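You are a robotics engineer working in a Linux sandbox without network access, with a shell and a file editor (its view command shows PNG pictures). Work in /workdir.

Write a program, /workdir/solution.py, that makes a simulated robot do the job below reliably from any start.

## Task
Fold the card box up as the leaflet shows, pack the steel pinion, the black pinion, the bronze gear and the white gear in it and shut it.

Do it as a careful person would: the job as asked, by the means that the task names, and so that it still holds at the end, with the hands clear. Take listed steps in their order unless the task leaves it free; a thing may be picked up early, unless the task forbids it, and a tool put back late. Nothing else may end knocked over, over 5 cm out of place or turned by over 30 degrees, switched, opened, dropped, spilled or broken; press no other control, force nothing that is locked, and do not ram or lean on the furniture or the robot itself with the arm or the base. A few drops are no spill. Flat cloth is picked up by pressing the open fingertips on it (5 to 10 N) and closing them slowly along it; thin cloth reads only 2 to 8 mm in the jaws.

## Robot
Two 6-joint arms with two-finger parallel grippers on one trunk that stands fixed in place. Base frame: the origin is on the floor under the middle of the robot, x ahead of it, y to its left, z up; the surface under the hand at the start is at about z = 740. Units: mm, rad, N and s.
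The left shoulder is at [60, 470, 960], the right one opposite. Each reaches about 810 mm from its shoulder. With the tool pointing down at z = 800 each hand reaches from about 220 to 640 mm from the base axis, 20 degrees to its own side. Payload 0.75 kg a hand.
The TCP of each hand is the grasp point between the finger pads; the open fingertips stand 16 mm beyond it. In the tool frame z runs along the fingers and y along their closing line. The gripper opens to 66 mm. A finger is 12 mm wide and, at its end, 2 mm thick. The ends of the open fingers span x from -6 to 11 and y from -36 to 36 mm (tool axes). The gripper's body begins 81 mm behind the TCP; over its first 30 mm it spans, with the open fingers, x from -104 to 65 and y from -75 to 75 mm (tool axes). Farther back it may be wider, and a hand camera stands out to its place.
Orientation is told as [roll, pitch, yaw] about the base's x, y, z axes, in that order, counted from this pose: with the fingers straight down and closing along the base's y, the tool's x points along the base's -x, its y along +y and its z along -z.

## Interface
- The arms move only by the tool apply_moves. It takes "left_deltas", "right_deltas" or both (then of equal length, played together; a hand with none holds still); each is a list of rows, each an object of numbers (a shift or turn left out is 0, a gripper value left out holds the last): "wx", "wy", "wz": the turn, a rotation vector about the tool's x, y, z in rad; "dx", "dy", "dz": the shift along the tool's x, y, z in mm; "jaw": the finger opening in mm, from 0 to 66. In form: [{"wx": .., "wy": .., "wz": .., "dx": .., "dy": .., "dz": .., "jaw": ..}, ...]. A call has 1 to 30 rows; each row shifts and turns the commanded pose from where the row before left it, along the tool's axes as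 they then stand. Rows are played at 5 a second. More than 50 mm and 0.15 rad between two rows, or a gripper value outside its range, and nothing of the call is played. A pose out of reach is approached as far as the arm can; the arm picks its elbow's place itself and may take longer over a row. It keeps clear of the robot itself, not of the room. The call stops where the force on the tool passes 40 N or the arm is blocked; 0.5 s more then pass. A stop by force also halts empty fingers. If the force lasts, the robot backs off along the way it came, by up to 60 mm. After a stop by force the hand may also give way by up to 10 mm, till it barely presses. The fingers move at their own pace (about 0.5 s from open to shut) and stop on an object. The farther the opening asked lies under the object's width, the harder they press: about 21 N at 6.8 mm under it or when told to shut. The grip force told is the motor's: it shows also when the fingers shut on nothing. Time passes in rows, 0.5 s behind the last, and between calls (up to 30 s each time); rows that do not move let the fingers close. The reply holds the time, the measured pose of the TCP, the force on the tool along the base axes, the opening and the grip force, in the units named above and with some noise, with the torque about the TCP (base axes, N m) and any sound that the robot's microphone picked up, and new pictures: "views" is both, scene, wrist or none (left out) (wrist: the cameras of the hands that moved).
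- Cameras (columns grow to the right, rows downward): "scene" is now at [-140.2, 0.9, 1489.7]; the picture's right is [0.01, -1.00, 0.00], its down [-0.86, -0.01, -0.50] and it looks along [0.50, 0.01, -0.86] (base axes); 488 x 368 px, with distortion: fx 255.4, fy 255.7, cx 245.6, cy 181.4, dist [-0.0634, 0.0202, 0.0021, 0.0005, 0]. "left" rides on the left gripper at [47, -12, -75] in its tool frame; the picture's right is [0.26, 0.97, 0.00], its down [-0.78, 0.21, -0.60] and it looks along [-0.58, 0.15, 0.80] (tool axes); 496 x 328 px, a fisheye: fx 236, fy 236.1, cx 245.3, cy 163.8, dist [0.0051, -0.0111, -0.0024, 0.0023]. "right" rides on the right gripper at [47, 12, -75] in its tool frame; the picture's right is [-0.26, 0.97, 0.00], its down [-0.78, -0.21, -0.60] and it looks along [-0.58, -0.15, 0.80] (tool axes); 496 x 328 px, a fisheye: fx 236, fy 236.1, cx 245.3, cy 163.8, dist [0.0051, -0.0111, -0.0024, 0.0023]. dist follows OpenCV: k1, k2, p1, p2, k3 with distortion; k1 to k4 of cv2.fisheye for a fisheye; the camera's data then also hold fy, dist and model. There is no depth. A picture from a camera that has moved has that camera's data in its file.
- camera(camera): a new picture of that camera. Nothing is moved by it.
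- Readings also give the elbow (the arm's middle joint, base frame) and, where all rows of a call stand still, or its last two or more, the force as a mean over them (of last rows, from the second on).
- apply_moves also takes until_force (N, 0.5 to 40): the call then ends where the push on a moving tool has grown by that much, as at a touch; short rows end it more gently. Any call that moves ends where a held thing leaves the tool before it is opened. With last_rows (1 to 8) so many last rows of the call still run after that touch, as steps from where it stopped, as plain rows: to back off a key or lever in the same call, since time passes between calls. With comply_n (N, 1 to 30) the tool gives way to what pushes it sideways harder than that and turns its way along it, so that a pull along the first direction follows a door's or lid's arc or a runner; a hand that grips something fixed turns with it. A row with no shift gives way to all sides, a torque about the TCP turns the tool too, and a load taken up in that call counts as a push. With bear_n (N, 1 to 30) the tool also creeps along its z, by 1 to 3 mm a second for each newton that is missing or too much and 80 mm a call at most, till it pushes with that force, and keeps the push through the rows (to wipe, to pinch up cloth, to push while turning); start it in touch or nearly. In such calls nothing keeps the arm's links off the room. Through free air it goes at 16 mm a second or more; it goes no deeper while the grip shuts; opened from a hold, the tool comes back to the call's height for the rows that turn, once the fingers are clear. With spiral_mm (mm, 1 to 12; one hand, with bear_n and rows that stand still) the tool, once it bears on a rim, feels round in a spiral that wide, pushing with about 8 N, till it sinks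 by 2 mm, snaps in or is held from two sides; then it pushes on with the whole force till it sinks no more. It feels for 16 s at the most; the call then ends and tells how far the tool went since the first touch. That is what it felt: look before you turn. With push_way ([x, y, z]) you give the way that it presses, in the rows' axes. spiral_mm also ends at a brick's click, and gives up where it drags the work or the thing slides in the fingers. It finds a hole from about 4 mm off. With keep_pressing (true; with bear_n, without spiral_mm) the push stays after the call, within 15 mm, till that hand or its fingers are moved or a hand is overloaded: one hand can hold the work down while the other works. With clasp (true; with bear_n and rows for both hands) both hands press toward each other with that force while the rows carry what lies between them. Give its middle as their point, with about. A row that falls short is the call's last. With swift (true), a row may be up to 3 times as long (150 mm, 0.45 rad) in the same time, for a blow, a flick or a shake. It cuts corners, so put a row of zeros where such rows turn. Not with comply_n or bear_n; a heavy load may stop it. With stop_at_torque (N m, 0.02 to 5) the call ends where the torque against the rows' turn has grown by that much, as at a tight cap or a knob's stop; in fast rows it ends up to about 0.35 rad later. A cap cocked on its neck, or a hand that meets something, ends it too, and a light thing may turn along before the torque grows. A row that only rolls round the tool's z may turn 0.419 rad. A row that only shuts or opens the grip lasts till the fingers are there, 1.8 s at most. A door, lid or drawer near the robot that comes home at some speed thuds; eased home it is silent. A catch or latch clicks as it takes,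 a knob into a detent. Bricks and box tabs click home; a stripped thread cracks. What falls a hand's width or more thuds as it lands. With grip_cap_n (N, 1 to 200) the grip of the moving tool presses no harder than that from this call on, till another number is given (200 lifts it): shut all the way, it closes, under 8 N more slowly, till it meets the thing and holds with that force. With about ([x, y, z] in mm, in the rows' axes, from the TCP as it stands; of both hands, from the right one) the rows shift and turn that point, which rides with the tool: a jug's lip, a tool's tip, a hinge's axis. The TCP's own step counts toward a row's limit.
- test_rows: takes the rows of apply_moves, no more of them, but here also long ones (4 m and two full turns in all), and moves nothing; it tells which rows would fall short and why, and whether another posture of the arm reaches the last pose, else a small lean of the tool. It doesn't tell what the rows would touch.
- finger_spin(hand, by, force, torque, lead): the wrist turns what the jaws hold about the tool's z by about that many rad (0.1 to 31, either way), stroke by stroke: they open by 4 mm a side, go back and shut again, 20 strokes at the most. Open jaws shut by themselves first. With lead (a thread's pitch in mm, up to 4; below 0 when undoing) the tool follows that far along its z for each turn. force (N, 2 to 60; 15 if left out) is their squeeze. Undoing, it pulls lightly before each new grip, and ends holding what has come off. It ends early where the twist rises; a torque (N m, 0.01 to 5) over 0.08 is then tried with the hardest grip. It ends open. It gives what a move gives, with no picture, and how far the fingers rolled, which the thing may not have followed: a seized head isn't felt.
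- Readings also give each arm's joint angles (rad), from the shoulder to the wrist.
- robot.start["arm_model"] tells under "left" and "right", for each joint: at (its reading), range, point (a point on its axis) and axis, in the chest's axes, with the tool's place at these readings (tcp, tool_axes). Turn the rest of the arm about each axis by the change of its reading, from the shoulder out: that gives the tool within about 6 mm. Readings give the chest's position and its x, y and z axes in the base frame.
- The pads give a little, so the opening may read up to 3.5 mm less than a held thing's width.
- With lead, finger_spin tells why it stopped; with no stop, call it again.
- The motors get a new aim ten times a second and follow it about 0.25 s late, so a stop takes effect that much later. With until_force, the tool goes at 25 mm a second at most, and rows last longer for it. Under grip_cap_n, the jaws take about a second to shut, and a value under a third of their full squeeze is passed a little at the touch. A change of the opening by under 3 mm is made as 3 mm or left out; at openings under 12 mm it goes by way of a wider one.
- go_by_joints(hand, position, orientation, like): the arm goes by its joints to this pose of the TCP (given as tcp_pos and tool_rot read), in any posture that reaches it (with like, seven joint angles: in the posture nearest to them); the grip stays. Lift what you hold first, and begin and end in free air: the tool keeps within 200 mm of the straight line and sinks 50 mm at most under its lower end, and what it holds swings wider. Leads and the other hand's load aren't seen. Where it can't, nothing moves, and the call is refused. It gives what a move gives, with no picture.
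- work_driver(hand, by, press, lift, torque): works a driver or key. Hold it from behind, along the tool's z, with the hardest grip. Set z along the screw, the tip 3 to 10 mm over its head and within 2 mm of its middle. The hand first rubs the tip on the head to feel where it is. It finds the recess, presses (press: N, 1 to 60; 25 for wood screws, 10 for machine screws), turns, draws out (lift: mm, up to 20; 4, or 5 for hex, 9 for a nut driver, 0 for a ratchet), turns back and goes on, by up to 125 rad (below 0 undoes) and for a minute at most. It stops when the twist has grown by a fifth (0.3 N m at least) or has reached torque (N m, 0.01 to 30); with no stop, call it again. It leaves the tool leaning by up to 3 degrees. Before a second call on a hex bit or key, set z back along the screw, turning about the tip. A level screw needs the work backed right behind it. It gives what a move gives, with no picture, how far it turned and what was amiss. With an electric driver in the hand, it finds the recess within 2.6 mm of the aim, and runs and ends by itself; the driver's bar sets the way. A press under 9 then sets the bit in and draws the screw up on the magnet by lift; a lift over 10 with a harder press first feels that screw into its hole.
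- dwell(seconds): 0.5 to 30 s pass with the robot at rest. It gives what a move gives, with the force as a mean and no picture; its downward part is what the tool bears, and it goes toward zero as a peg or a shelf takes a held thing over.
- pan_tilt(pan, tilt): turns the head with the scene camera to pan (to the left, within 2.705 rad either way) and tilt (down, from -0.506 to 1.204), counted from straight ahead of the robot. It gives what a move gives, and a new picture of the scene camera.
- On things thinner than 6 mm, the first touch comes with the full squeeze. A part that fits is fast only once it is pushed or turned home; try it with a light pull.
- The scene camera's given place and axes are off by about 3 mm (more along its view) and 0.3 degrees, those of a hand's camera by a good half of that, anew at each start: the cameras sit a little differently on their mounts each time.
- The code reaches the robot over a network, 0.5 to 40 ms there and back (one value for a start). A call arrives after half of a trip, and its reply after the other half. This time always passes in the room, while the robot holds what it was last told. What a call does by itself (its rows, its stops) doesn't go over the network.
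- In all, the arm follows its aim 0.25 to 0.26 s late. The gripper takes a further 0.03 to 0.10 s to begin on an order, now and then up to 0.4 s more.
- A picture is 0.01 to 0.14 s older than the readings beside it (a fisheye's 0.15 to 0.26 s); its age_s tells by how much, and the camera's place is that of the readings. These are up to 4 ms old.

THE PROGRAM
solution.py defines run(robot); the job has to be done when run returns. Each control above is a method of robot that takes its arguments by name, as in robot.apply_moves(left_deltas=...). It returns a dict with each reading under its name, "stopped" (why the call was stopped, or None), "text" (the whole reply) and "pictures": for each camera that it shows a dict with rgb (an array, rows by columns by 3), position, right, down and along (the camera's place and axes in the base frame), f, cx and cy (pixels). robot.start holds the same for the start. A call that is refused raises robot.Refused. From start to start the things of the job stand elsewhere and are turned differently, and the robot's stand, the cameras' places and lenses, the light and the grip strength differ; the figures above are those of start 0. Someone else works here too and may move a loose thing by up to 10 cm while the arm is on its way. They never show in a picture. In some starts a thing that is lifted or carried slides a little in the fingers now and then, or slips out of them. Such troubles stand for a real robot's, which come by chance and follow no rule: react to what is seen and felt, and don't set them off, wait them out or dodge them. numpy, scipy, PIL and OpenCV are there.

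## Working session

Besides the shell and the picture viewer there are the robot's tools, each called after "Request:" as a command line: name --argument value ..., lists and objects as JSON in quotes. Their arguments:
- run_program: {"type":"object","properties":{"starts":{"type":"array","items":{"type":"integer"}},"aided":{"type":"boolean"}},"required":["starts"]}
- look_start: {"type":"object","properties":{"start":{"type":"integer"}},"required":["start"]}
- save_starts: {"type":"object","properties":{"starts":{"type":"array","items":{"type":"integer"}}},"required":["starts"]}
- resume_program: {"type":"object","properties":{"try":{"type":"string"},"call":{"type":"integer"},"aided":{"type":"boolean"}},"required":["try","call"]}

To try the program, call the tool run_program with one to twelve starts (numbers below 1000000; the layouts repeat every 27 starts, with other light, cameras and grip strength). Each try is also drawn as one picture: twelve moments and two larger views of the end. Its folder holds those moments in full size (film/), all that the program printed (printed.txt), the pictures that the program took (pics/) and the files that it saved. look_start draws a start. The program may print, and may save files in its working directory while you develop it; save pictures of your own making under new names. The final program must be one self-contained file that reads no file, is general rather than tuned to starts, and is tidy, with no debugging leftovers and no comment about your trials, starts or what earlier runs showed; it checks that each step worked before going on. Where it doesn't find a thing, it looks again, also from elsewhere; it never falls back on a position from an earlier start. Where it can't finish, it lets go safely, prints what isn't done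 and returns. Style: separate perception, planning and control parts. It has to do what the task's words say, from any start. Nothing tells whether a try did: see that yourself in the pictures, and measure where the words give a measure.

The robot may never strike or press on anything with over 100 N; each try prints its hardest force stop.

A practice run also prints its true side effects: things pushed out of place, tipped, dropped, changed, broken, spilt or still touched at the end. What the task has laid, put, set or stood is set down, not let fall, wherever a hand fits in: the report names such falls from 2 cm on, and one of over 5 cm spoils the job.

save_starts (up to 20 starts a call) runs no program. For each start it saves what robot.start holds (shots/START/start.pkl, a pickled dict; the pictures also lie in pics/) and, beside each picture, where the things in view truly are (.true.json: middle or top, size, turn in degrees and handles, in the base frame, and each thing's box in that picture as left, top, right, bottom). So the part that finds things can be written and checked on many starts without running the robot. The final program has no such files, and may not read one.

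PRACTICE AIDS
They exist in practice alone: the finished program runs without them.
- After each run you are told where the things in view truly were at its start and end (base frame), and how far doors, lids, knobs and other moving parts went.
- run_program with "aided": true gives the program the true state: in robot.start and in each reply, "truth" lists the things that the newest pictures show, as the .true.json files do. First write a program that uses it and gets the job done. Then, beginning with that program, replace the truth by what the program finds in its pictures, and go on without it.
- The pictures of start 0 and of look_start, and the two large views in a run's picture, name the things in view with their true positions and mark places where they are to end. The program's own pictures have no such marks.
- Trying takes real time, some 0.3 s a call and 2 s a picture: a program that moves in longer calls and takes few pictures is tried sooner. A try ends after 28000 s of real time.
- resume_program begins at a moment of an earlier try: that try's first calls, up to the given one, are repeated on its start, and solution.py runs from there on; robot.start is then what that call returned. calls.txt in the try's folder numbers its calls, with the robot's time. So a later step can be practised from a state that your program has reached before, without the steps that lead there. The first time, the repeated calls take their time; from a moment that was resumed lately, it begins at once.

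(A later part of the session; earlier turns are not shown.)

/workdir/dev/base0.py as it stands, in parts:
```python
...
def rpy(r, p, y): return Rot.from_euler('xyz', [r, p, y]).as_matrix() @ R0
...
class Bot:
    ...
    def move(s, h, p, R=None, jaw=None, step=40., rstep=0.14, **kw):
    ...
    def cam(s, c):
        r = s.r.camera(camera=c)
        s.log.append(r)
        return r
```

Request:
run_program --starts '[0]' --aided true

```text
start 0: the program ran to its end; ended at 26 s after 29 calls; force stops 0; side effects: none; picture: runs/003_start0/film.png
truly, at the start (base frame, mm): card box middle [381.0, 28.0, 741.0], turned 0.0 degrees; steel pinion middle [606.0, 103.0, 749.0], turned -39.0 degrees; card box inside top [381.0, 29.0, 743.0], turned 0.0 degrees; black pinion middle [591.0, 231.0, 749.0], turned 88.0 degrees; bronze gear middle [583.0, 299.0, 749.0], turned -73.0 degrees; white gear middle [583.0, -101.0, 749.0], turned 9.0 degrees; card box front wall middle [380.0, -81.0, 741.0], turned to -0.0 degrees (shut 90.0, open 0.0); card box wall top middle [380.0, -110.0, 741.0], turned to -0.0 degrees (shut 90.0, open 0.0); card box inner wall middle [380.0, -140.0, 741.0], turned to -0.0 degrees (shut 90.0, open 0.0); card box left front ear middle [272.0, -79.0, 741.0], turned to -0.0 degrees (shut 90.0, open 0.0); card box left side middle [273.0, 29.0, 741.0], turned to -0.0 degrees (shut 90.0, open 0.0); card box right front ear middle [488.0, -81.0, 741.0], turned to -0.0 degrees (shut 90.0, open 0.0); card box lid middle [383.0, 239.0, 741.0], turned to 0.0 degrees (shut 90.0, open 0.0); card box back wall middle [382.0, 136.0, 741.0], turned to -0.0 degrees (shut 90.0, open 0.0); card box right side middle [489.0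, 27.0, 741.0], turned to -0.0 degrees (shut 90.0, open 0.0); card box left lid wing middle [285.0, 243.0, 741.0], turned to 0.0 degrees (shut 90.0, open 0.0)
truly, at the end (base frame, mm): card box middle [381.0, 28.0, 741.0], turned 0.0 degrees; steel pinion middle [606.0, 103.0, 749.0], turned -39.0 degrees; card box inside top [381.0, 29.0, 743.0], turned 0.0 degrees; black pinion middle [591.0, 231.0, 749.0], turned 88.0 degrees; bronze gear middle [583.0, 299.0, 749.0], turned -73.0 degrees; white gear middle [583.0, -101.0, 749.0], turned 9.0 degrees; card box left front ear middle [272.0, -79.0, 741.0], turned to -0.0 degrees (shut 90.0, open 0.0); card box front wall middle [380.0, -81.0, 741.0], turned to -0.0 degrees (shut 90.0, open 0.0); card box wall top middle [380.0, -110.0, 741.0], turned to -0.0 degrees (shut 90.0, open 0.0); card box inner wall middle [380.0, -140.0, 741.0], turned to -0.0 degrees (shut 90.0, open 0.0); card box left side middle [273.0, 29.0, 741.0], turned to -0.0 degrees (shut 90.0, open 0.0); card box right front ear middle [488.0, -81.0, 741.0], turned to -0.0 degrees (shut 90.0, open 0.0); card box right side middle [489.0, 27.0, 741.0], turned to -0.0 degrees (shut 90.0, open 0.0); card box left back ear middle [274.0, 136.0, 741.0], turned to 0.0 degrees (shut 90.0, open 0.0); card box back wall middle [382.0, 136.0, 741.0], turned to -0.0 degrees (shut 90.0, open 0.0); card box lid flap middle [383.0, 337.0, 741.0], turned to 0.0 degrees (shut 90.0, open 0.0)
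truly, parts that move: card box front wall turns from 90 (shut) to 0 (open) degrees: -0 at the start, -0 to -0 on the way, -0 at the end; card box wall top turns from 90 (shut) to 0 (open) degrees: -0 at the start, -0 to -0 on the way, -0 at the end; card box inner wall turns from 90 (shut) to 0 (open) degrees: -0 at the start, -0 to -0 on the way, -0 at the end; card box left front ear turns from 90 (shut) to 0 (open) degrees: -0 at the start, -0 to -0 on the way, -0 at the end; card box left side turns from 90 (shut) to 0 (open) degrees: -0 at the start, -0 to -0 on the way, -0 at the end; card box right front ear turns from 90 (shut) to 0 (open) degrees: -0 at the start, -0 to -0 on the way, -0 at the end; card box lid turns from 90 (shut) to 0 (open) degrees: 0 at the start, 0 to 0 on the way, 0 at the end; card box back wall turns from 90 (shut) to 0 (open) degrees: -0 at the start, -0 to -0 on the way, -0 at the end
] t 1.6
right goal [ 350. -300. 1000.] err [ 3.2  3.9 -2.8] rot err [ 0.    0.69 -0.11] F [10.3, 4.8, 2.5] t 3.3
taken
dict_keys(['stopped', 'text', 'taken', 'truth', 'pictures'])
right goal [560.  20. 960.] err [-22.8 -29.7   7.7] rot err [ 0.16  3.35 -1.28] F [-4.5, -5.1, 1.2] t 6.0
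right goal [620. -30. 930.] err [-26.2 -30.9 -19.6] rot err [-1.56  4.95 -1.34] F [8.4, 8.1, -1.8] t 7.1
right goal [620. -30. 860.] err [-30.5 -33.  -20.5] rot err [-1.44  5.09 -1.19] F [18.9, 16.7, -2.7] t 8.1
right goal [ 350. -300. 1000.] err [-19.6 -23.1  12.1] rot err [ 0.04  3.44 -1.2 ] F [9.4, 5.9, 1.7] t 10.8
left goal [560. 180. 960.] err [-3.6  2.5  2.7] rot err [0.14 0.67 0.23] F [-10.1, 6.7, -0.6] t 13.0
left goal [620. 160. 930.] err [-1.2 -2.2  3.3] rot err [-0.06  0.19  0.11] F [-15.1, 8.4, -1.6] t 14.0
left goal [620. 160. 860.] err [ 1.2 -3.6  8. ] rot err [-0.61 -0.17  0.07] F [2.4, -1.7, 4.3] t 15.0
left goal [330. 230. 950.] err [ 4.2  0.4 -7.3] rot err [ 0.37  0.17 -0.16] F [10.3, -7.3, -1.0] t 17.1
left goal [330. 100. 950.] err [1.9 3.8 3.8] rot err [-0.11 -0.63  0.04] F [-10.5, 11.0, -2.8] t 18.5
left goal [330. 230. 850.] err [-0.6 -2.2 -6.8] rot err [0.58 0.98 0.04] F [10.3, -6.7, -4.1] t 20.1
left goal [ 350.  380. 1000.] err [ 0.4 -2.3 -6.4] rot err [-0.51  0.92 -0.11] F [8.8, -3.8, -0.1] t 21.8
right goal [330.   0. 950.] err [-19.7 -26.   21.4] rot err [-0.03  2.58 -1.18] F [-11.7, -15.0, -5.5] t 23.9
right goal [330. -50. 850.] err [-27.3 -25.    5. ] rot err [-1.28  4.32 -1.14] F [10.7, 12.2, -3.4] t 25.1
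right goal [330. -50. 850.] err [-27.  -26.3   4.9] rot err [-1.4   3.97 -0.99] F [7.9, 11.1, -3.4] t 26.3
t: 26.3
left_tcp_pos: [350.1, 379.2, 993.5]
left_tool_rot: [-0.007, 0.017, 0.0]
left_ft_force: [7.6, -2.3, -0.5]
left_mean force: [7.73, -2.72, -0.7]
left_torque: [-0.12, -0.17, 0.06]
left_opening: 66.0
left_grip_force: 0.0
left_joint angles: [0.295, -0.145, 0.0, 1.958, 0.012, 1.344, 0.291]
left_elbow: [75.2, 465.0, 1265.0]
right_tcp_pos: [303.0, -76.3, 854.9]
right_tool_rot: [-0.028, 0.469, -0.029]
right_ft_force: [7.9, 11.1, -3.4]
right_mean force: [9.81, 11.5, -2.99]
right_torque: [-0.09, 0.19, 0.04]
right_opening: 0.0
right_grip_force: 13.8
right_joint angles: [0.871, 0.712, 0.0, 1.253, 0.346, 1.508, 0.813]
right_elbow: [214.8, -286.1, 1148.2]
right joints allow a turn about the tool's z of: [2.094, -3.84]
chest position: [0.1, 0.0, 960.1]
chest axes: [[1.0, 0.0, 0.0], [0.0, 1.0, 0.0], [0.0, 0.0, 1.0]]
head pan, tilt: [0.014, 1.044]
```

```bash
cd /workdir; ls -R runs/003_start0 | head -60; cat runs/003_start0/calls.txt | cut -c1-300; head -c 1500 runs/003_start0/printed.txt
```

```text
runs/003_start0:
calls.txt
film
film.png
log.pkl
pics
printed.txt
solution.py

runs/003_start0/film:
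00_0s.png
01_0s.png
02_3s.png
03_3s.png
04_11s.png
05_11s.png
06_17s.png
07_17s.png
08_24s.png
09_24s.png
10_26s.png
11_26s.png

runs/003_start0/pics:
000_left.json
000_left.png
000_right.json
000_right.png
000_scene.json
000_scene.png
003_scene.json
003_scene.png
005_right.json
005_right.png
007_right.json
007_right.png
009_right.json
009_right.png
013_left.json
013_left.png
015_left.json
015_left.png
017_left.json
017_left.png
020_left.json
020_left.png
022_left.json
022_left.png
024_left.json
024_left.png
028_right.json
028_right.png
030_right.json
030_right.png
032_right.json
032_right.png
1 1.6 s apply_moves
2 3.3 s apply_moves
3 3.3 s camera
4 6.0 s apply_moves
5 6.0 s camera
6 7.1 s apply_moves
7 7.1 s camera
8 8.1 s apply_moves
9 8.1 s camera
10 10.8 s apply_moves
11 13.0 s apply_moves
12 13.0 s camera
13 14.0 s apply_moves
14 14.1 s camera
15 15.0 s apply_moves
16 15.0 s camera
17 17.1 s apply_moves
18 17.2 s camera
19 18.5 s apply_moves
20 18.5 s camera
21 20.1 s apply_moves
22 20.1 s camera
23 21.8 s apply_moves
24 23.9 s apply_moves
25 24.0 s camera
26 25.1 s apply_moves
27 25.1 s camera
28 26.3 s apply_moves
29 26.3 s camera
dict_keys(['stopped', 'text', 't', 'left_tcp_pos', 'left_tool_rot', 'left_ft_force', 'left_torque', 'left_opening', 'left_grip_force', 'left_joint angles', 'left_elbow', 'right_tcp_pos', 'right_tool_rot', 'right_ft_force', 'right_torque', 'right_opening', 'right_grip_force', 'right_joint angles', 'right_elbow', 'chest position', 'chest axes', 'head pan, tilt', 'truth', 'pictures', 'arm_model'])
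left goal [ 350.  380. 1000.] err [ 1.3 -2.1 -3. ] rot err [-0.23  0.8  -0.11] F [9.2, -3.0, 2.9] t 1.6
right goal [ 350. -300. 1000.] err [ 3.2  3.9 -2.8] rot err [ 0.    0.69 -0.11] F [10.3, 4.8, 2.5] t 3.3
taken
dict_keys(['stopped', 'text', 'taken', 'truth', 'pictures'])
right goal [560.  20. 960.] err [-22.8 -29.7   7.7] rot err [ 0.16  3.35 -1.28] F [-4.5, -5.1, 1.2] t 6.0
right goal [620. -30. 930.] err [-26.2 -30.9 -19.6] rot err [-1.56  4.95 -1.34] F [8.4, 8.1, -1.8] t 7.1
right goal [620. -30. 860.] err [-30.5 -33.  -20.5] rot err [-1.44  5.09 -1.19] F [18.9, 16.7, -2.7] t 8.1
right goal [ 350. -300. 1000.] err [-19.6 -23.1  12.1] rot err [ 0.04  3.44 -1.2 ] F [9.4, 5.9, 1.7] t 10.8
left goal [560. 180. 960.] err [-3.6  2.5  2.7] rot err [0.14 0.67 0.23] F [-10.1, 6.7, -0.6] t 13.0
left goal [620. 160. 930.] err [-1.2 -2.2  3.3] rot err [-0.06  0.19  0.11] F [-15.1, 8.4, -1.6] t 14.0
left goal [620. 160. 860.] err [ 1.2 -3.6  8. ] rot err [-0.61 -0.17  0.07] F [2.4, -1.7, 4.3] t 15.0
left goal [330. 230. 950.] err [ 4.2  0.4 -7.3] rot err [ 0.37  0.17 -0.16] F [10.3, -7.3, -1
```

```bash
cd /workdir; cat > mont.py <<'E'
import sys, cv2, numpy as np, os
# usage: mont.py out cols scale rot180(0/1) files...
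out=sys.argv[1]; cols=int(sys.argv[2]); s=float(sys.argv[3]); rot=int(sys.argv[4])
ims=[]
for f in sys.argv[5:]:
    im=cv2.imread(f)
    if rot and ('left' in os.path.basename(f) or 'right' in os.path.basename(f)): im=im[::-1,::-1]
    im=cv2.resize(im,None,fx=s,fy=s,interpolation=cv2.INTER_CUBIC if s>1 else cv2.INTER_AREA)
    cv2.putText(im,os.path.basename(f)[:-4],(3,14),0,0.5,(0,255,255),1)
    ims.append(im)
H=max(i.shape[0] for i in ims); W=max(i.shape[1] for i in ims)
ims=[cv2.copyMakeBorder(i,0,H-i.shape[0],0,W-i.shape[1],0) for i in ims]
while len(ims)%cols: ims.append(ims[0]*0)
cv2.imwrite(out,np.vstack([np.hstack(ims[r*cols:r*cols+cols]) for r in range(len(ims)//cols)]))
E
P=runs/003_start0/pics; python3 mont.py tmp/a.png 2 1.8 1 $P/007_right.png $P/009_right.png $P/015_left.png $P/017_left.png;  python3 mont.py tmp/b.png 3 1.2 1 $P/020_left.png $P/022_left.png $P/024_left.png $P/028_right.png $P/030_right.png $P/032_right.png
```

```text
(no output)
```

View /workdir/tmp/a.png

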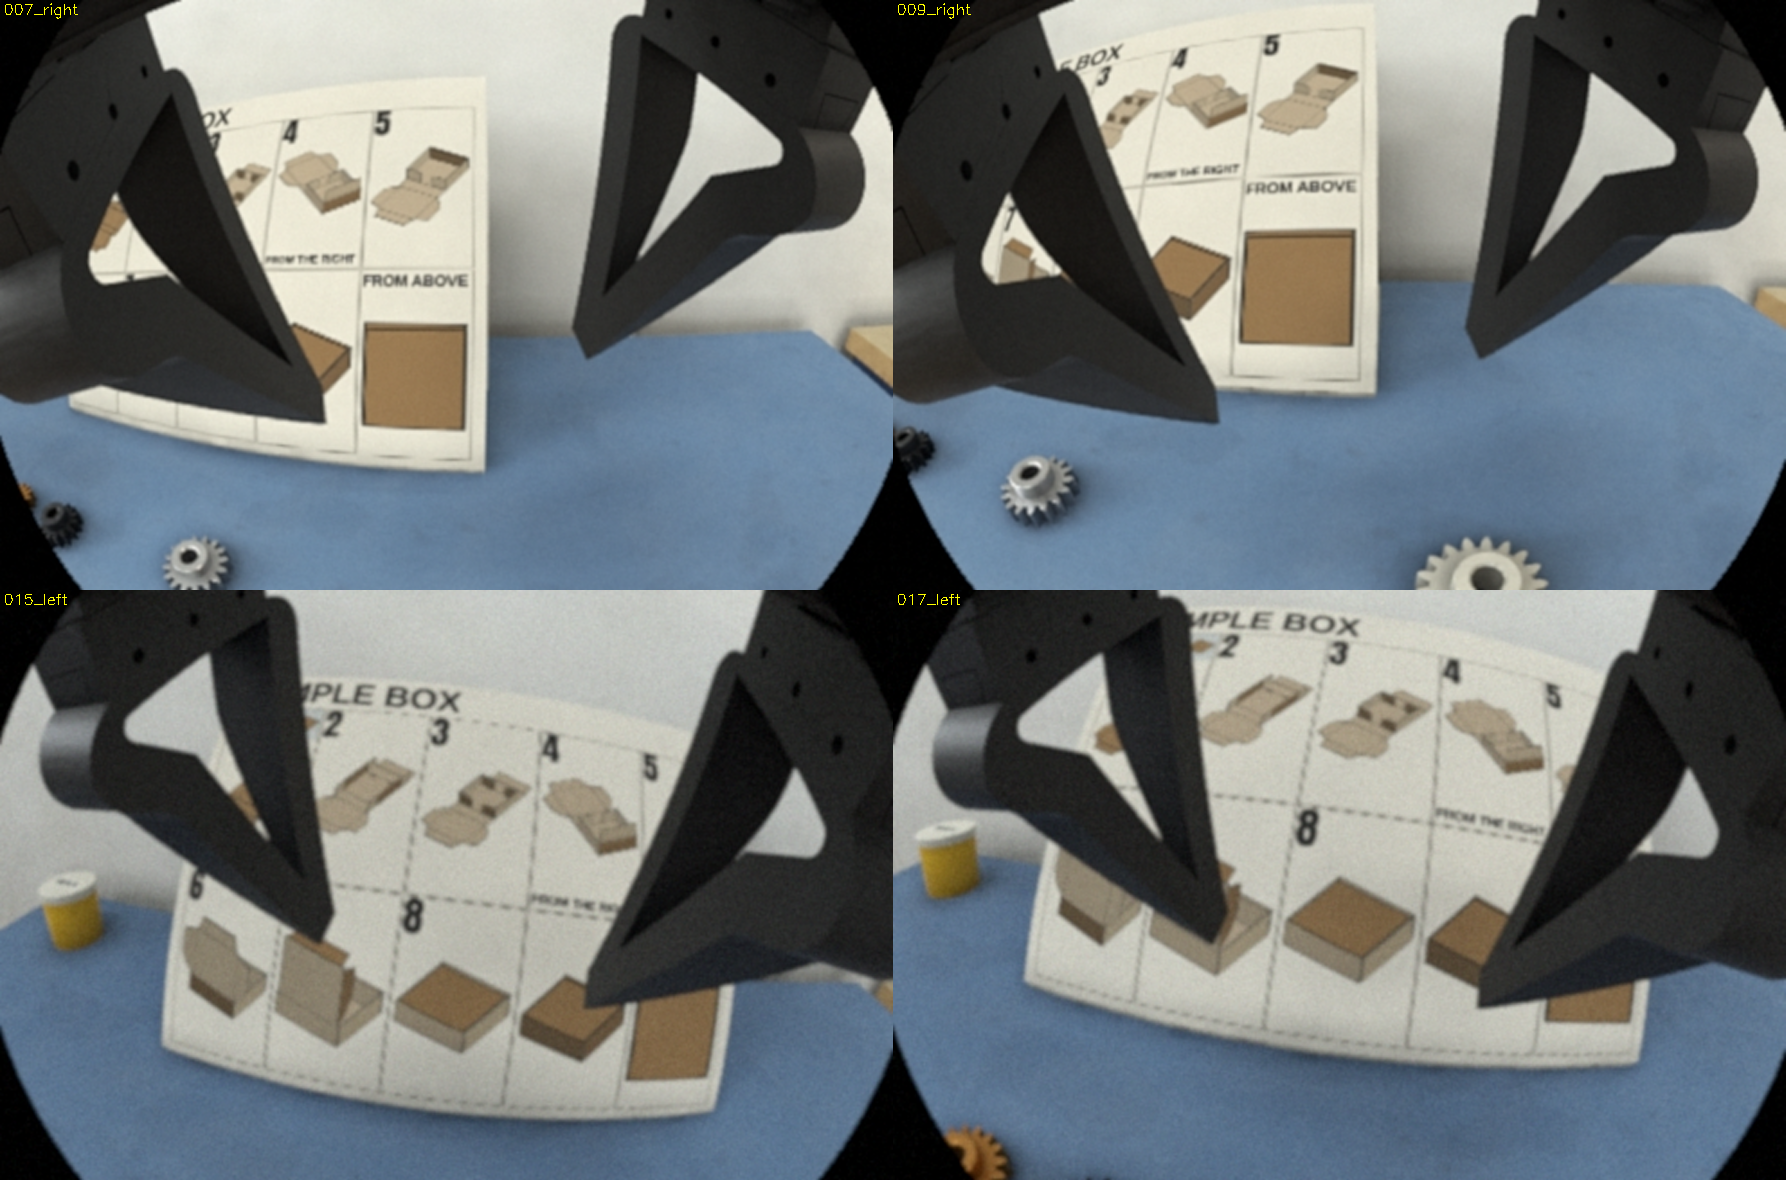

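View /workdir/tmp/b.png

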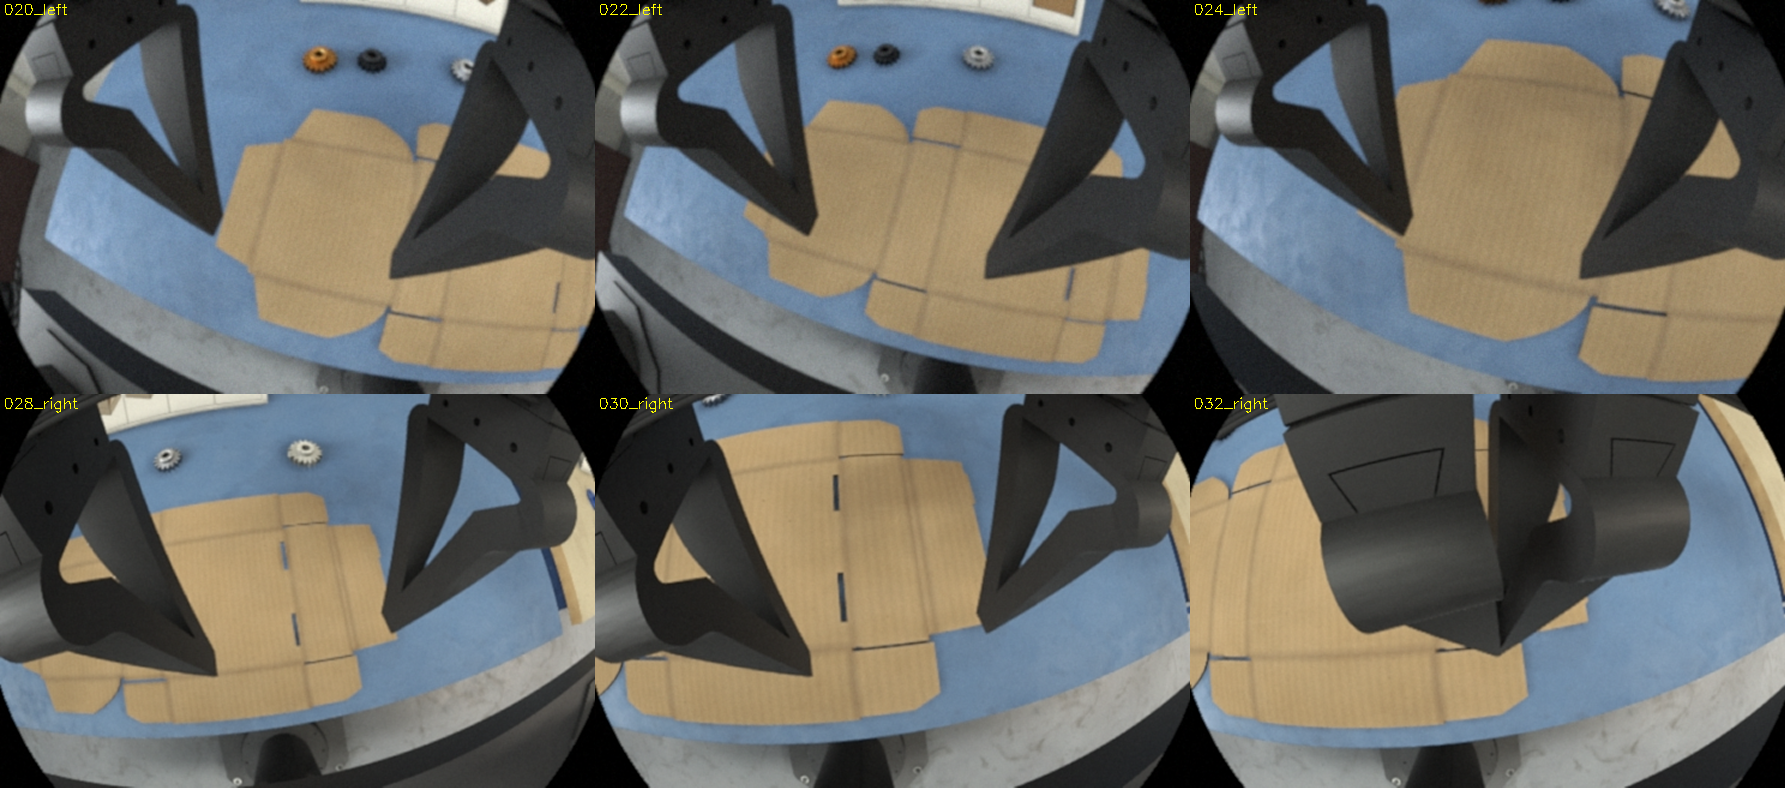

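```bash
cd /workdir; cat >> dev/base0.py <<'E'
class Cam:
    def __init__(s, d):
        s.p = np.array(d['position'], float)
        M = np.array([d['right'], d['down'], d['along']], float).T
        u, _, vt = np.linalg.svd(M); s.R = u @ vt
        s.fx, s.fy, s.cx, s.cy = d['f'], d.get('fy', d['f']), d['cx'], d['cy']
        s.k = np.array(d['dist'], float); s.fish = d['model'] == 'fisheye'
        s.rgb = d.get('rgb')
    def proj(s, P):
        X = (np.asarray(P, float) - s.p) @ s.R
        k = s.k
        if s.fish:
            r = np.hypot(X[..., 0], X[..., 1]); th = np.arctan2(r, X[..., 2]); t2 = th * th
            g = th * (1 + t2 * (k[0] + t2 * (k[1] + t2 * (k[2] + t2 * k[3])))) / np.maximum(r, 1e-9)
            x, y = X[..., 0] * g, X[..., 1] * g
        else:
            a, b = X[..., 0] / X[..., 2], X[..., 1] / X[..., 2]; r2 = a * a + b * b
            g = 1 + r2 * (k[0] + r2 * (k[1] + r2 * k[4]))
            x = a * g + 2 * k[2] * a * b + k[3] * (r2 + 2 * a * a); y = b * g + k[2] * (r2 + 2 * b * b) + 2 * k[3] * a * b
        return np.stack([s.fx * x + s.cx, s.fy * y + s.cy], -1)
    def ray(s, uv):
        uv = np.asarray(uv, float); x = (uv[..., 0] - s.cx) / s.fx; y = (uv[..., 1] - s.cy) / s.fy; k = s.k
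        if s.fish:
            rd = np.maximum(np.hypot(x, y), 1e-9); th = rd.copy()
            for _ in range(8):
                t2 = th * th; th = rd / (1 + t2 * (k[0] + t2 * (k[1] + t2 * (k[2] + t2 * k[3]))))
            d = np.stack([np.sin(th) * x / rd, np.sin(th) * y / rd, np.cos(th)], -1)
        else:
            a, b = x.copy(), y.copy()
            for _ in range(10):
                r2 = a * a + b * b; g = 1 + r2 * (k[0] + r2 * (k[1] + r2 * k[4]))
                a, b = (x - 2 * k[2] * a * b - k[3] * (r2 + 2 * a * a)) / g, (y - k[2] * (r2 + 2 * b * b) - 2 * k[3] * a * b) / g
            d = np.stack([a, b, np.ones_like(a)], -1); d /= np.linalg.norm(d, axis=-1, keepdims=True)
        return d @ s.R.T
    def onz(s, uv, z):
        d = s.ray(uv); return s.p + d * ((z - s.p[2]) / d[..., 2])[..., None]
E
python3 - <<'E'
exec(open('/workdir/dev/base0.py').read())
L=pickle.load(open('/workdir/runs/003_start0/log.pkl','rb'))
c=Cam(L[0]['pictures']['scene'])
print(c.onz([[167,95],[268,96]],740))
for z in (900,950,1000): print(c.onz([[160,13],[269,15]],z))
for t in L[0]['truth']: print(t)
E
```

```text
[[721.1  350.86 740.  ]
 [717.37 -82.99 740.  ]]
[[1089.95  409.83  900.  ]
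 [1069.9   -87.91  900.  ]]
[[985.65 375.16 950.  ]
 [967.29 -80.38 950.  ]]
[[ 881.35  340.48 1000.  ]
 [ 864.69  -72.85 1000.  ]]
{'name': 'card box', 'centre': [381.0, 28.0, 741.0], 'size': [163.0, 163.0, 3.0], 'yaw': 0.0, 'tilt': 0, 'foot_top_z': [740.0, 743.0]}
{'name': 'steel pinion', 'centre': [606.0, 103.0, 749.0], 'size': [44.0, 44.0, 19.0], 'yaw': -39.0, 'tilt': 0, 'foot_top_z': [740.0, 759.0]}
{'name': 'card box inside', 'top': [381.0, 29.0, 743.0], 'size': [136.0, 126.0], 'yaw': 0.0}
{'name': 'black pinion', 'centre': [591.0, 231.0, 749.0], 'size': [39.0, 39.0, 19.0], 'yaw': 88.0, 'tilt': 0, 'foot_top_z': [740.0, 759.0]}
{'name': 'bronze gear', 'centre': [583.0, 299.0, 749.0], 'size': [47.0, 47.0, 19.0], 'yaw': -73.0, 'tilt': 0, 'foot_top_z': [740.0, 759.0]}
{'name': 'white gear', 'centre': [583.0, -101.0, 749.0], 'size': [49.0, 49.0, 19.0], 'yaw': 9.0, 'tilt': 0, 'foot_top_z': [740.0, 759.0]}
{'name': 'card box lid flap', 'centre': [383.0, 337.0, 741.0], 'handles': [[384.0, 352.0, 741.0]], 'moves': 'turns', 'axis': [1.0, -0.01, 0.0], 'pivot': [383.0, 315.0, 741.0], 'now': 0.0, 'shut_open': [90.0, 0.0]}
{'name': 'card box lid', 'centre': [383.0, 239.0, 741.0], 'moves': 'turns', 'axis': [1.0, -0.01, 0.0], 'pivot': [382.0, 162.0, 741.0], 'now': 0.0, 'shut_open': [90.0, 0.0]}
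{'name': 'card box left lid wing', 'centre': [285.0, 243.0, 741.0], 'handles': [[269.0, 256.0, 741.0]], 'moves': 'turns', 'axis': [0.01, 1.0, 0.0], 'pivot': [306.0, 240.0, 741.0], 'now': 0.0, 'shut_open': [90.0, 0.0]}
{'name': 'card box inner wall', 'centre': [380.0, -140.0, 741.0], 'handles': [[380.0, -158.0, 741.0]], 'moves': 'turns', 'axis': [-1.0, 0.01, 0.0], 'pivot': [380.0, -114.0, 741.0], 'now': -0.0, 'shut_open': [90.0, 0.0]}
{'name': 'card box wall top', 'centre': [380.0, -110.0, 741.0], 'moves': 'turns', 'axis': [-1.0, 0.01, 0.0], 'pivot': [380.0, -107.0, 741.0], 'now': -0.0, 'shut_open': [90.0, 0.0]}
{'name': 'card box right lid wing', 'centre': [480.0, 242.0, 741.0], 'handles': [[497.0, 254.0, 741.0]], 'moves': 'turns', 'axis': [-0.01, -1.0, 0.0], 'pivot': [460.0, 238.0, 741.0], 'now': 0.0, 'shut_open': [90.0, 0.0]}
{'name': 'card box front wall', 'centre': [380.0, -81.0, 741.0], 'moves': 'turns', 'axis': [-1.0, 0.01, 0.0], 'pivot': [381.0, -54.0, 741.0], 'now': -0.0, 'shut_open': [90.0, 0.0]}
{'name': 'card box left front ear', 'centre': [272.0, -79.0, 741.0], 'handles': [[283.0, -102.0, 741.0]], 'moves': 'turns', 'axis': [-1.0, 0.01, 0.0], 'pivot': [272.0, -50.0, 741.0], 'now': -0.0, 'shut_open': [90.0, 0.0]}
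{'name': 'card box back wall', 'centre': [382.0, 136.0, 741.0], 'moves': 'turns', 'axis': [1.0, -0.01, 0.0], 'pivot': [382.0, 109.0, 741.0], 'now': -0.0, 'shut_open': [90.0, 0.0]}
{'name': 'card box right front ear', 'centre': [488.0, -81.0, 741.0], 'handles': [[484.0, -103.0, 741.0]], 'moves': 'turns', 'axis': [-1.0, 0.01, 0.0], 'pivot': [489.0, -51.0, 741.0], 'now': -0.0, 'shut_open': [90.0, 0.0]}
```

```bash
cd /workdir; cat > dev/e1.py <<'E'
def run(robot):
    b = Bot(robot)
    b.move('right', [350, -300, 1000], rpy(0, 0, 0))
    for p, pit, yaw in (([640, 300, 950], -0.8,-0.15), ([730, 310, 930], -0.9,-0.15),([770, 310, 920], -1.0,-0.15), ([740, 210, 920], -1.0,-0.15), ([720, 130, 910], -1.0,-0.15),([690, 60, 900], -1.0,-0.3), ([700, 300, 830], -0.8,-0.15),([700, 220, 830], -0.8,-0.15),([690, 130, 830], -0.8,-0.15)):
        r=b.move('left', p, rpy(0, pit, yaw))
        print([l for l in r['text'].split('\n') if ':' not in l or 'row' in l], [k for k in r if k not in robot.start])
        b.cam('left')
    b.move('left', [350, 380, 1000], rpy(0, 0, 0))
    r=b.move('right', [560, 20, 960], rpy(0, -0.6, 0.2)); print(r['text']); print(r.keys())
    pickle.dump(b.log, open('log.pkl', 'wb'))
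E
cat dev/base0.py dev/e1.py > solution.py
```

```text
(no output)
```

Request:
run_program --starts '[0]'

```text
start 0: the program ran to its end; ended at 19 s after 21 calls; force stops 0; side effects: none; picture: runs/004_start0/film.png
truly, at the start (base frame, mm): card box middle [381.0, 28.0, 741.0], turned 0.0 degrees; steel pinion middle [606.0, 103.0, 749.0], turned -39.0 degrees; card box inside top [381.0, 29.0, 743.0], turned 0.0 degrees; black pinion middle [591.0, 231.0, 749.0], turned 88.0 degrees; bronze gear middle [583.0, 299.0, 749.0], turned -73.0 degrees; white gear middle [583.0, -101.0, 749.0], turned 9.0 degrees; card box front wall middle [380.0, -81.0, 741.0], turned to -0.0 degrees (shut 90.0, open 0.0); card box wall top middle [380.0, -110.0, 741.0], turned to -0.0 degrees (shut 90.0, open 0.0); card box inner wall middle [380.0, -140.0, 741.0], turned to -0.0 degrees (shut 90.0, open 0.0); card box left front ear middle [272.0, -79.0, 741.0], turned to -0.0 degrees (shut 90.0, open 0.0); card box left side middle [273.0, 29.0, 741.0], turned to -0.0 degrees (shut 90.0, open 0.0); card box right front ear middle [488.0, -81.0, 741.0], turned to -0.0 degrees (shut 90.0, open 0.0); card box lid middle [383.0, 239.0, 741.0], turned to 0.0 degrees (shut 90.0, open 0.0); card box back wall middle [382.0, 136.0, 741.0], turned to -0.0 degrees (shut 90.0, open 0.0); card box right side middle [489.0, 27.0, 741.0], turned to -0.0 degrees (shut 90.0, open 0.0); card box left lid wing middle [285.0, 243.0, 741.0], turned to 0.0 degrees (shut 90.0, open 0.0)
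truly, at the end (base frame, mm): card box middle [381.0, 28.0, 741.0], turned 0.0 degrees; steel pinion middle [606.0, 103.0, 749.0], turned -39.0 degrees; card box inside top [381.0, 29.0, 743.0], turned 0.0 degrees; black pinion middle [591.0, 231.0, 749.0], turned 88.0 degrees; bronze gear middle [583.0, 299.0, 749.0], turned -73.0 degrees; white gear middle [583.0, -101.0, 749.0], turned 9.0 degrees; card box right side middle [489.0, 27.0, 741.0], turned to -0.0 degrees (shut 90.0, open 0.0); card box right front ear middle [488.0, -81.0, 741.0], turned to -0.0 degrees (shut 90.0, open 0.0); card box lid flap middle [383.0, 337.0, 741.0], turned to 0.0 degrees (shut 90.0, open 0.0); card box right back ear middle [490.0, 134.0, 741.0], turned to 0.0 degrees (shut 90.0, open 0.0); card box front wall middle [380.0, -81.0, 741.0], turned to -0.0 degrees (shut 90.0, open 0.0); card box lid middle [383.0, 239.0, 741.0], turned to 0.0 degrees (shut 90.0, open 0.0); card box left lid wing middle [285.0, 243.0, 741.0], turned to 0.0 degrees (shut 90.0, open 0.0); card box wall top middle [380.0, -110.0, 741.0], turned to -0.0 degrees (shut 90.0, open 0.0); card box inner wall middle [380.0, -140.0, 741.0], turned to -0.0 degrees (shut 90.0, open 0.0); card box back wall middle [382.0, 136.0, 741.0], turned to -0.0 degrees (shut 90.0, open 0.0)
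truly, parts that move: card box front wall turns from 90 (shut) to 0 (open) degrees: -0 at the start, -0 to -0 on the way, -0 at the end; card box wall top turns from 90 (shut) to 0 (open) degrees: -0 at the start, -0 to -0 on the way, -0 at the end; card box inner wall turns from 90 (shut) to 0 (open) degrees: -0 at the start, -0 to -0 on the way, -0 at the end; card box left front ear turns from 90 (shut) to 0 (open) degrees: -0 at the start, -0 to -0 on the way, -0 at the end; card box left side turns from 90 (shut) to 0 (open) degrees: -0 at the start, -0 to -0 on the way, -0 at the end; card box right front ear turns from 90 (shut) to 0 (open) degrees: -0 at the start, -0 to -0 on the way, -0 at the end; card box lid turns from 90 (shut) to 0 (open) degrees: 0 at the start, 0 to 0 on the way, 0 at the end; card box back wall turns from 90 (shut) to 0 (open) degrees: -0 at the start, -0 to -0 on the way, -0 at the end
 rot err [-0.53  0.48  0.  ] F [-17.6, 8.5, 2.4] t 7.1
[] ["left joints allow a turn about the tool's z of"]
left goal [720. 130. 910.] err [-1.6 -0.1  1.3] rot err [-0.28  0.45 -0.13] F [-17.5, 13.6, 1.3] t 8.3
[] ["left joints allow a turn about the tool's z of"]
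left goal [690.  60. 900.] err [0.  1.5 2.7] rot err [-0.06  0.44  0.28] F [-17.6, 13.9, 2.8] t 9.2
[] ["left joints allow a turn about the tool's z of"]
left goal [700. 300. 830.] err [ -4.5  -1.  -24.3] rot err [ 0.24  2.11 -0.31] F [16.9, -6.7, -7.5] t 11.2
[] ["left joints allow a turn about the tool's z of"]
left goal [700. 220. 830.] err [-2.5 -1.2  0.3] rot err [-0.32  0.28 -0.31] F [-14.8, 7.7, 4.5] t 12.1
[] ["left joints allow a turn about the tool's z of"]
left goal [690. 130. 830.] err [-2.1 -1.   1.1] rot err [-0.08  0.24 -0.12] F [-18.2, 12.1, 3.4] t 13.3
[] ["left joints allow a turn about the tool's z of"]
left goal [ 350.  380. 1000.] err [ 5.3 -2.4 -4. ] rot err [-0.11  0.06 -0.23] F [9.5, -3.6, 1.2] t 16.2
right goal [560.  20. 960.] err [-21.1 -32.3   8.6] rot err [ 0.21  3.36 -1.36] F [-7.2, -9.4, -0.6] t 18.9
t: 18.9
left_tcp_pos: [353.6, 378.7, 996.0]
left_tool_rot: [-0.002, 0.009, 0.0]
left_ft_force: [7.1, -2.2, -0.4]
left_torque: [0.0, -0.23, -0.02]
left_opening: 66.0
left_grip_force: 0.0
left_joint angles: [0.298, -0.14, 0.0, 1.944, 0.005, 1.344, 0.297]
left_elbow: [76.1, 465.0, 1265.2]
right_tcp_pos: [538.9, -12.3, 968.6]
right_tool_rot: [0.017, -0.543, 0.167]
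right_ft_force: [-7.2, -9.4, -0.6]
right_torque: [0.22, -0.09, 0.03]
right_opening: 66.0
right_grip_force: 0.1
right_joint angles: [0.859, 1.028, 0.0, 0.288, -0.326, 1.391, 0.674]
right_elbow: [248.0, -252.3, 1064.0]
right hand out of reach, approached as far as the arm can: row 10 (row 10: the arm is stretched; short by 38.0 mm and 0.052 rad)
right joints allow a turn about the tool's z of: [2.269, -3.665]
chest position: [0.1, 0.0, 960.1]
chest axes: [[1.0, 0.0, 0.0], [0.0, 1.0, 0.0], [0.0, 0.0, 1.0]]
head pan, tilt: [0.014, 1.044]
dict_keys(['stopped', 'text', 't', 'left_tcp_pos', 'left_tool_rot', 'left_ft_force', 'left_torque', 'left_opening', 'left_grip_force', 'left_joint angles', 'left_elbow', 'right_tcp_pos', 'right_tool_rot', 'right_ft_force', 'right_torque', 'right_opening', 'right_grip_force', 'right_joint angles', 'right_elbow', 'right hand out of reach, approached as far as the arm can', "right joints allow a turn about the tool's z of", 'chest position', 'chest axes', 'head pan, tilt', 'pictures'])
```

```bash
cd /workdir; P=runs/004_start0/pics; ls $P/*left.png; python3 - <<'E'
import cv2,numpy as np,glob
fs=sorted(glob.glob('/workdir/runs/004_start0/pics/*left.png'))[1:]
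ims=[cv2.resize(cv2.imread(f)[::-1,::-1][20:328,110:420],None,fx=1.9,fy=1.9,interpolation=cv2.INTER_CUBIC) for f in fs]
cv2.imwrite('/workdir/tmp/a.png',np.vstack([np.hstack(ims[r*3:r*3+3]) for r in range(3)]))
E
```

```text
runs/004_start0/pics/000_left.png
runs/004_start0/pics/003_left.png
runs/004_start0/pics/006_left.png
runs/004_start0/pics/008_left.png
runs/004_start0/pics/010_left.png
runs/004_start0/pics/012_left.png
runs/004_start0/pics/014_left.png
runs/004_start0/pics/017_left.png
runs/004_start0/pics/019_left.png
runs/004_start0/pics/021_left.png
```

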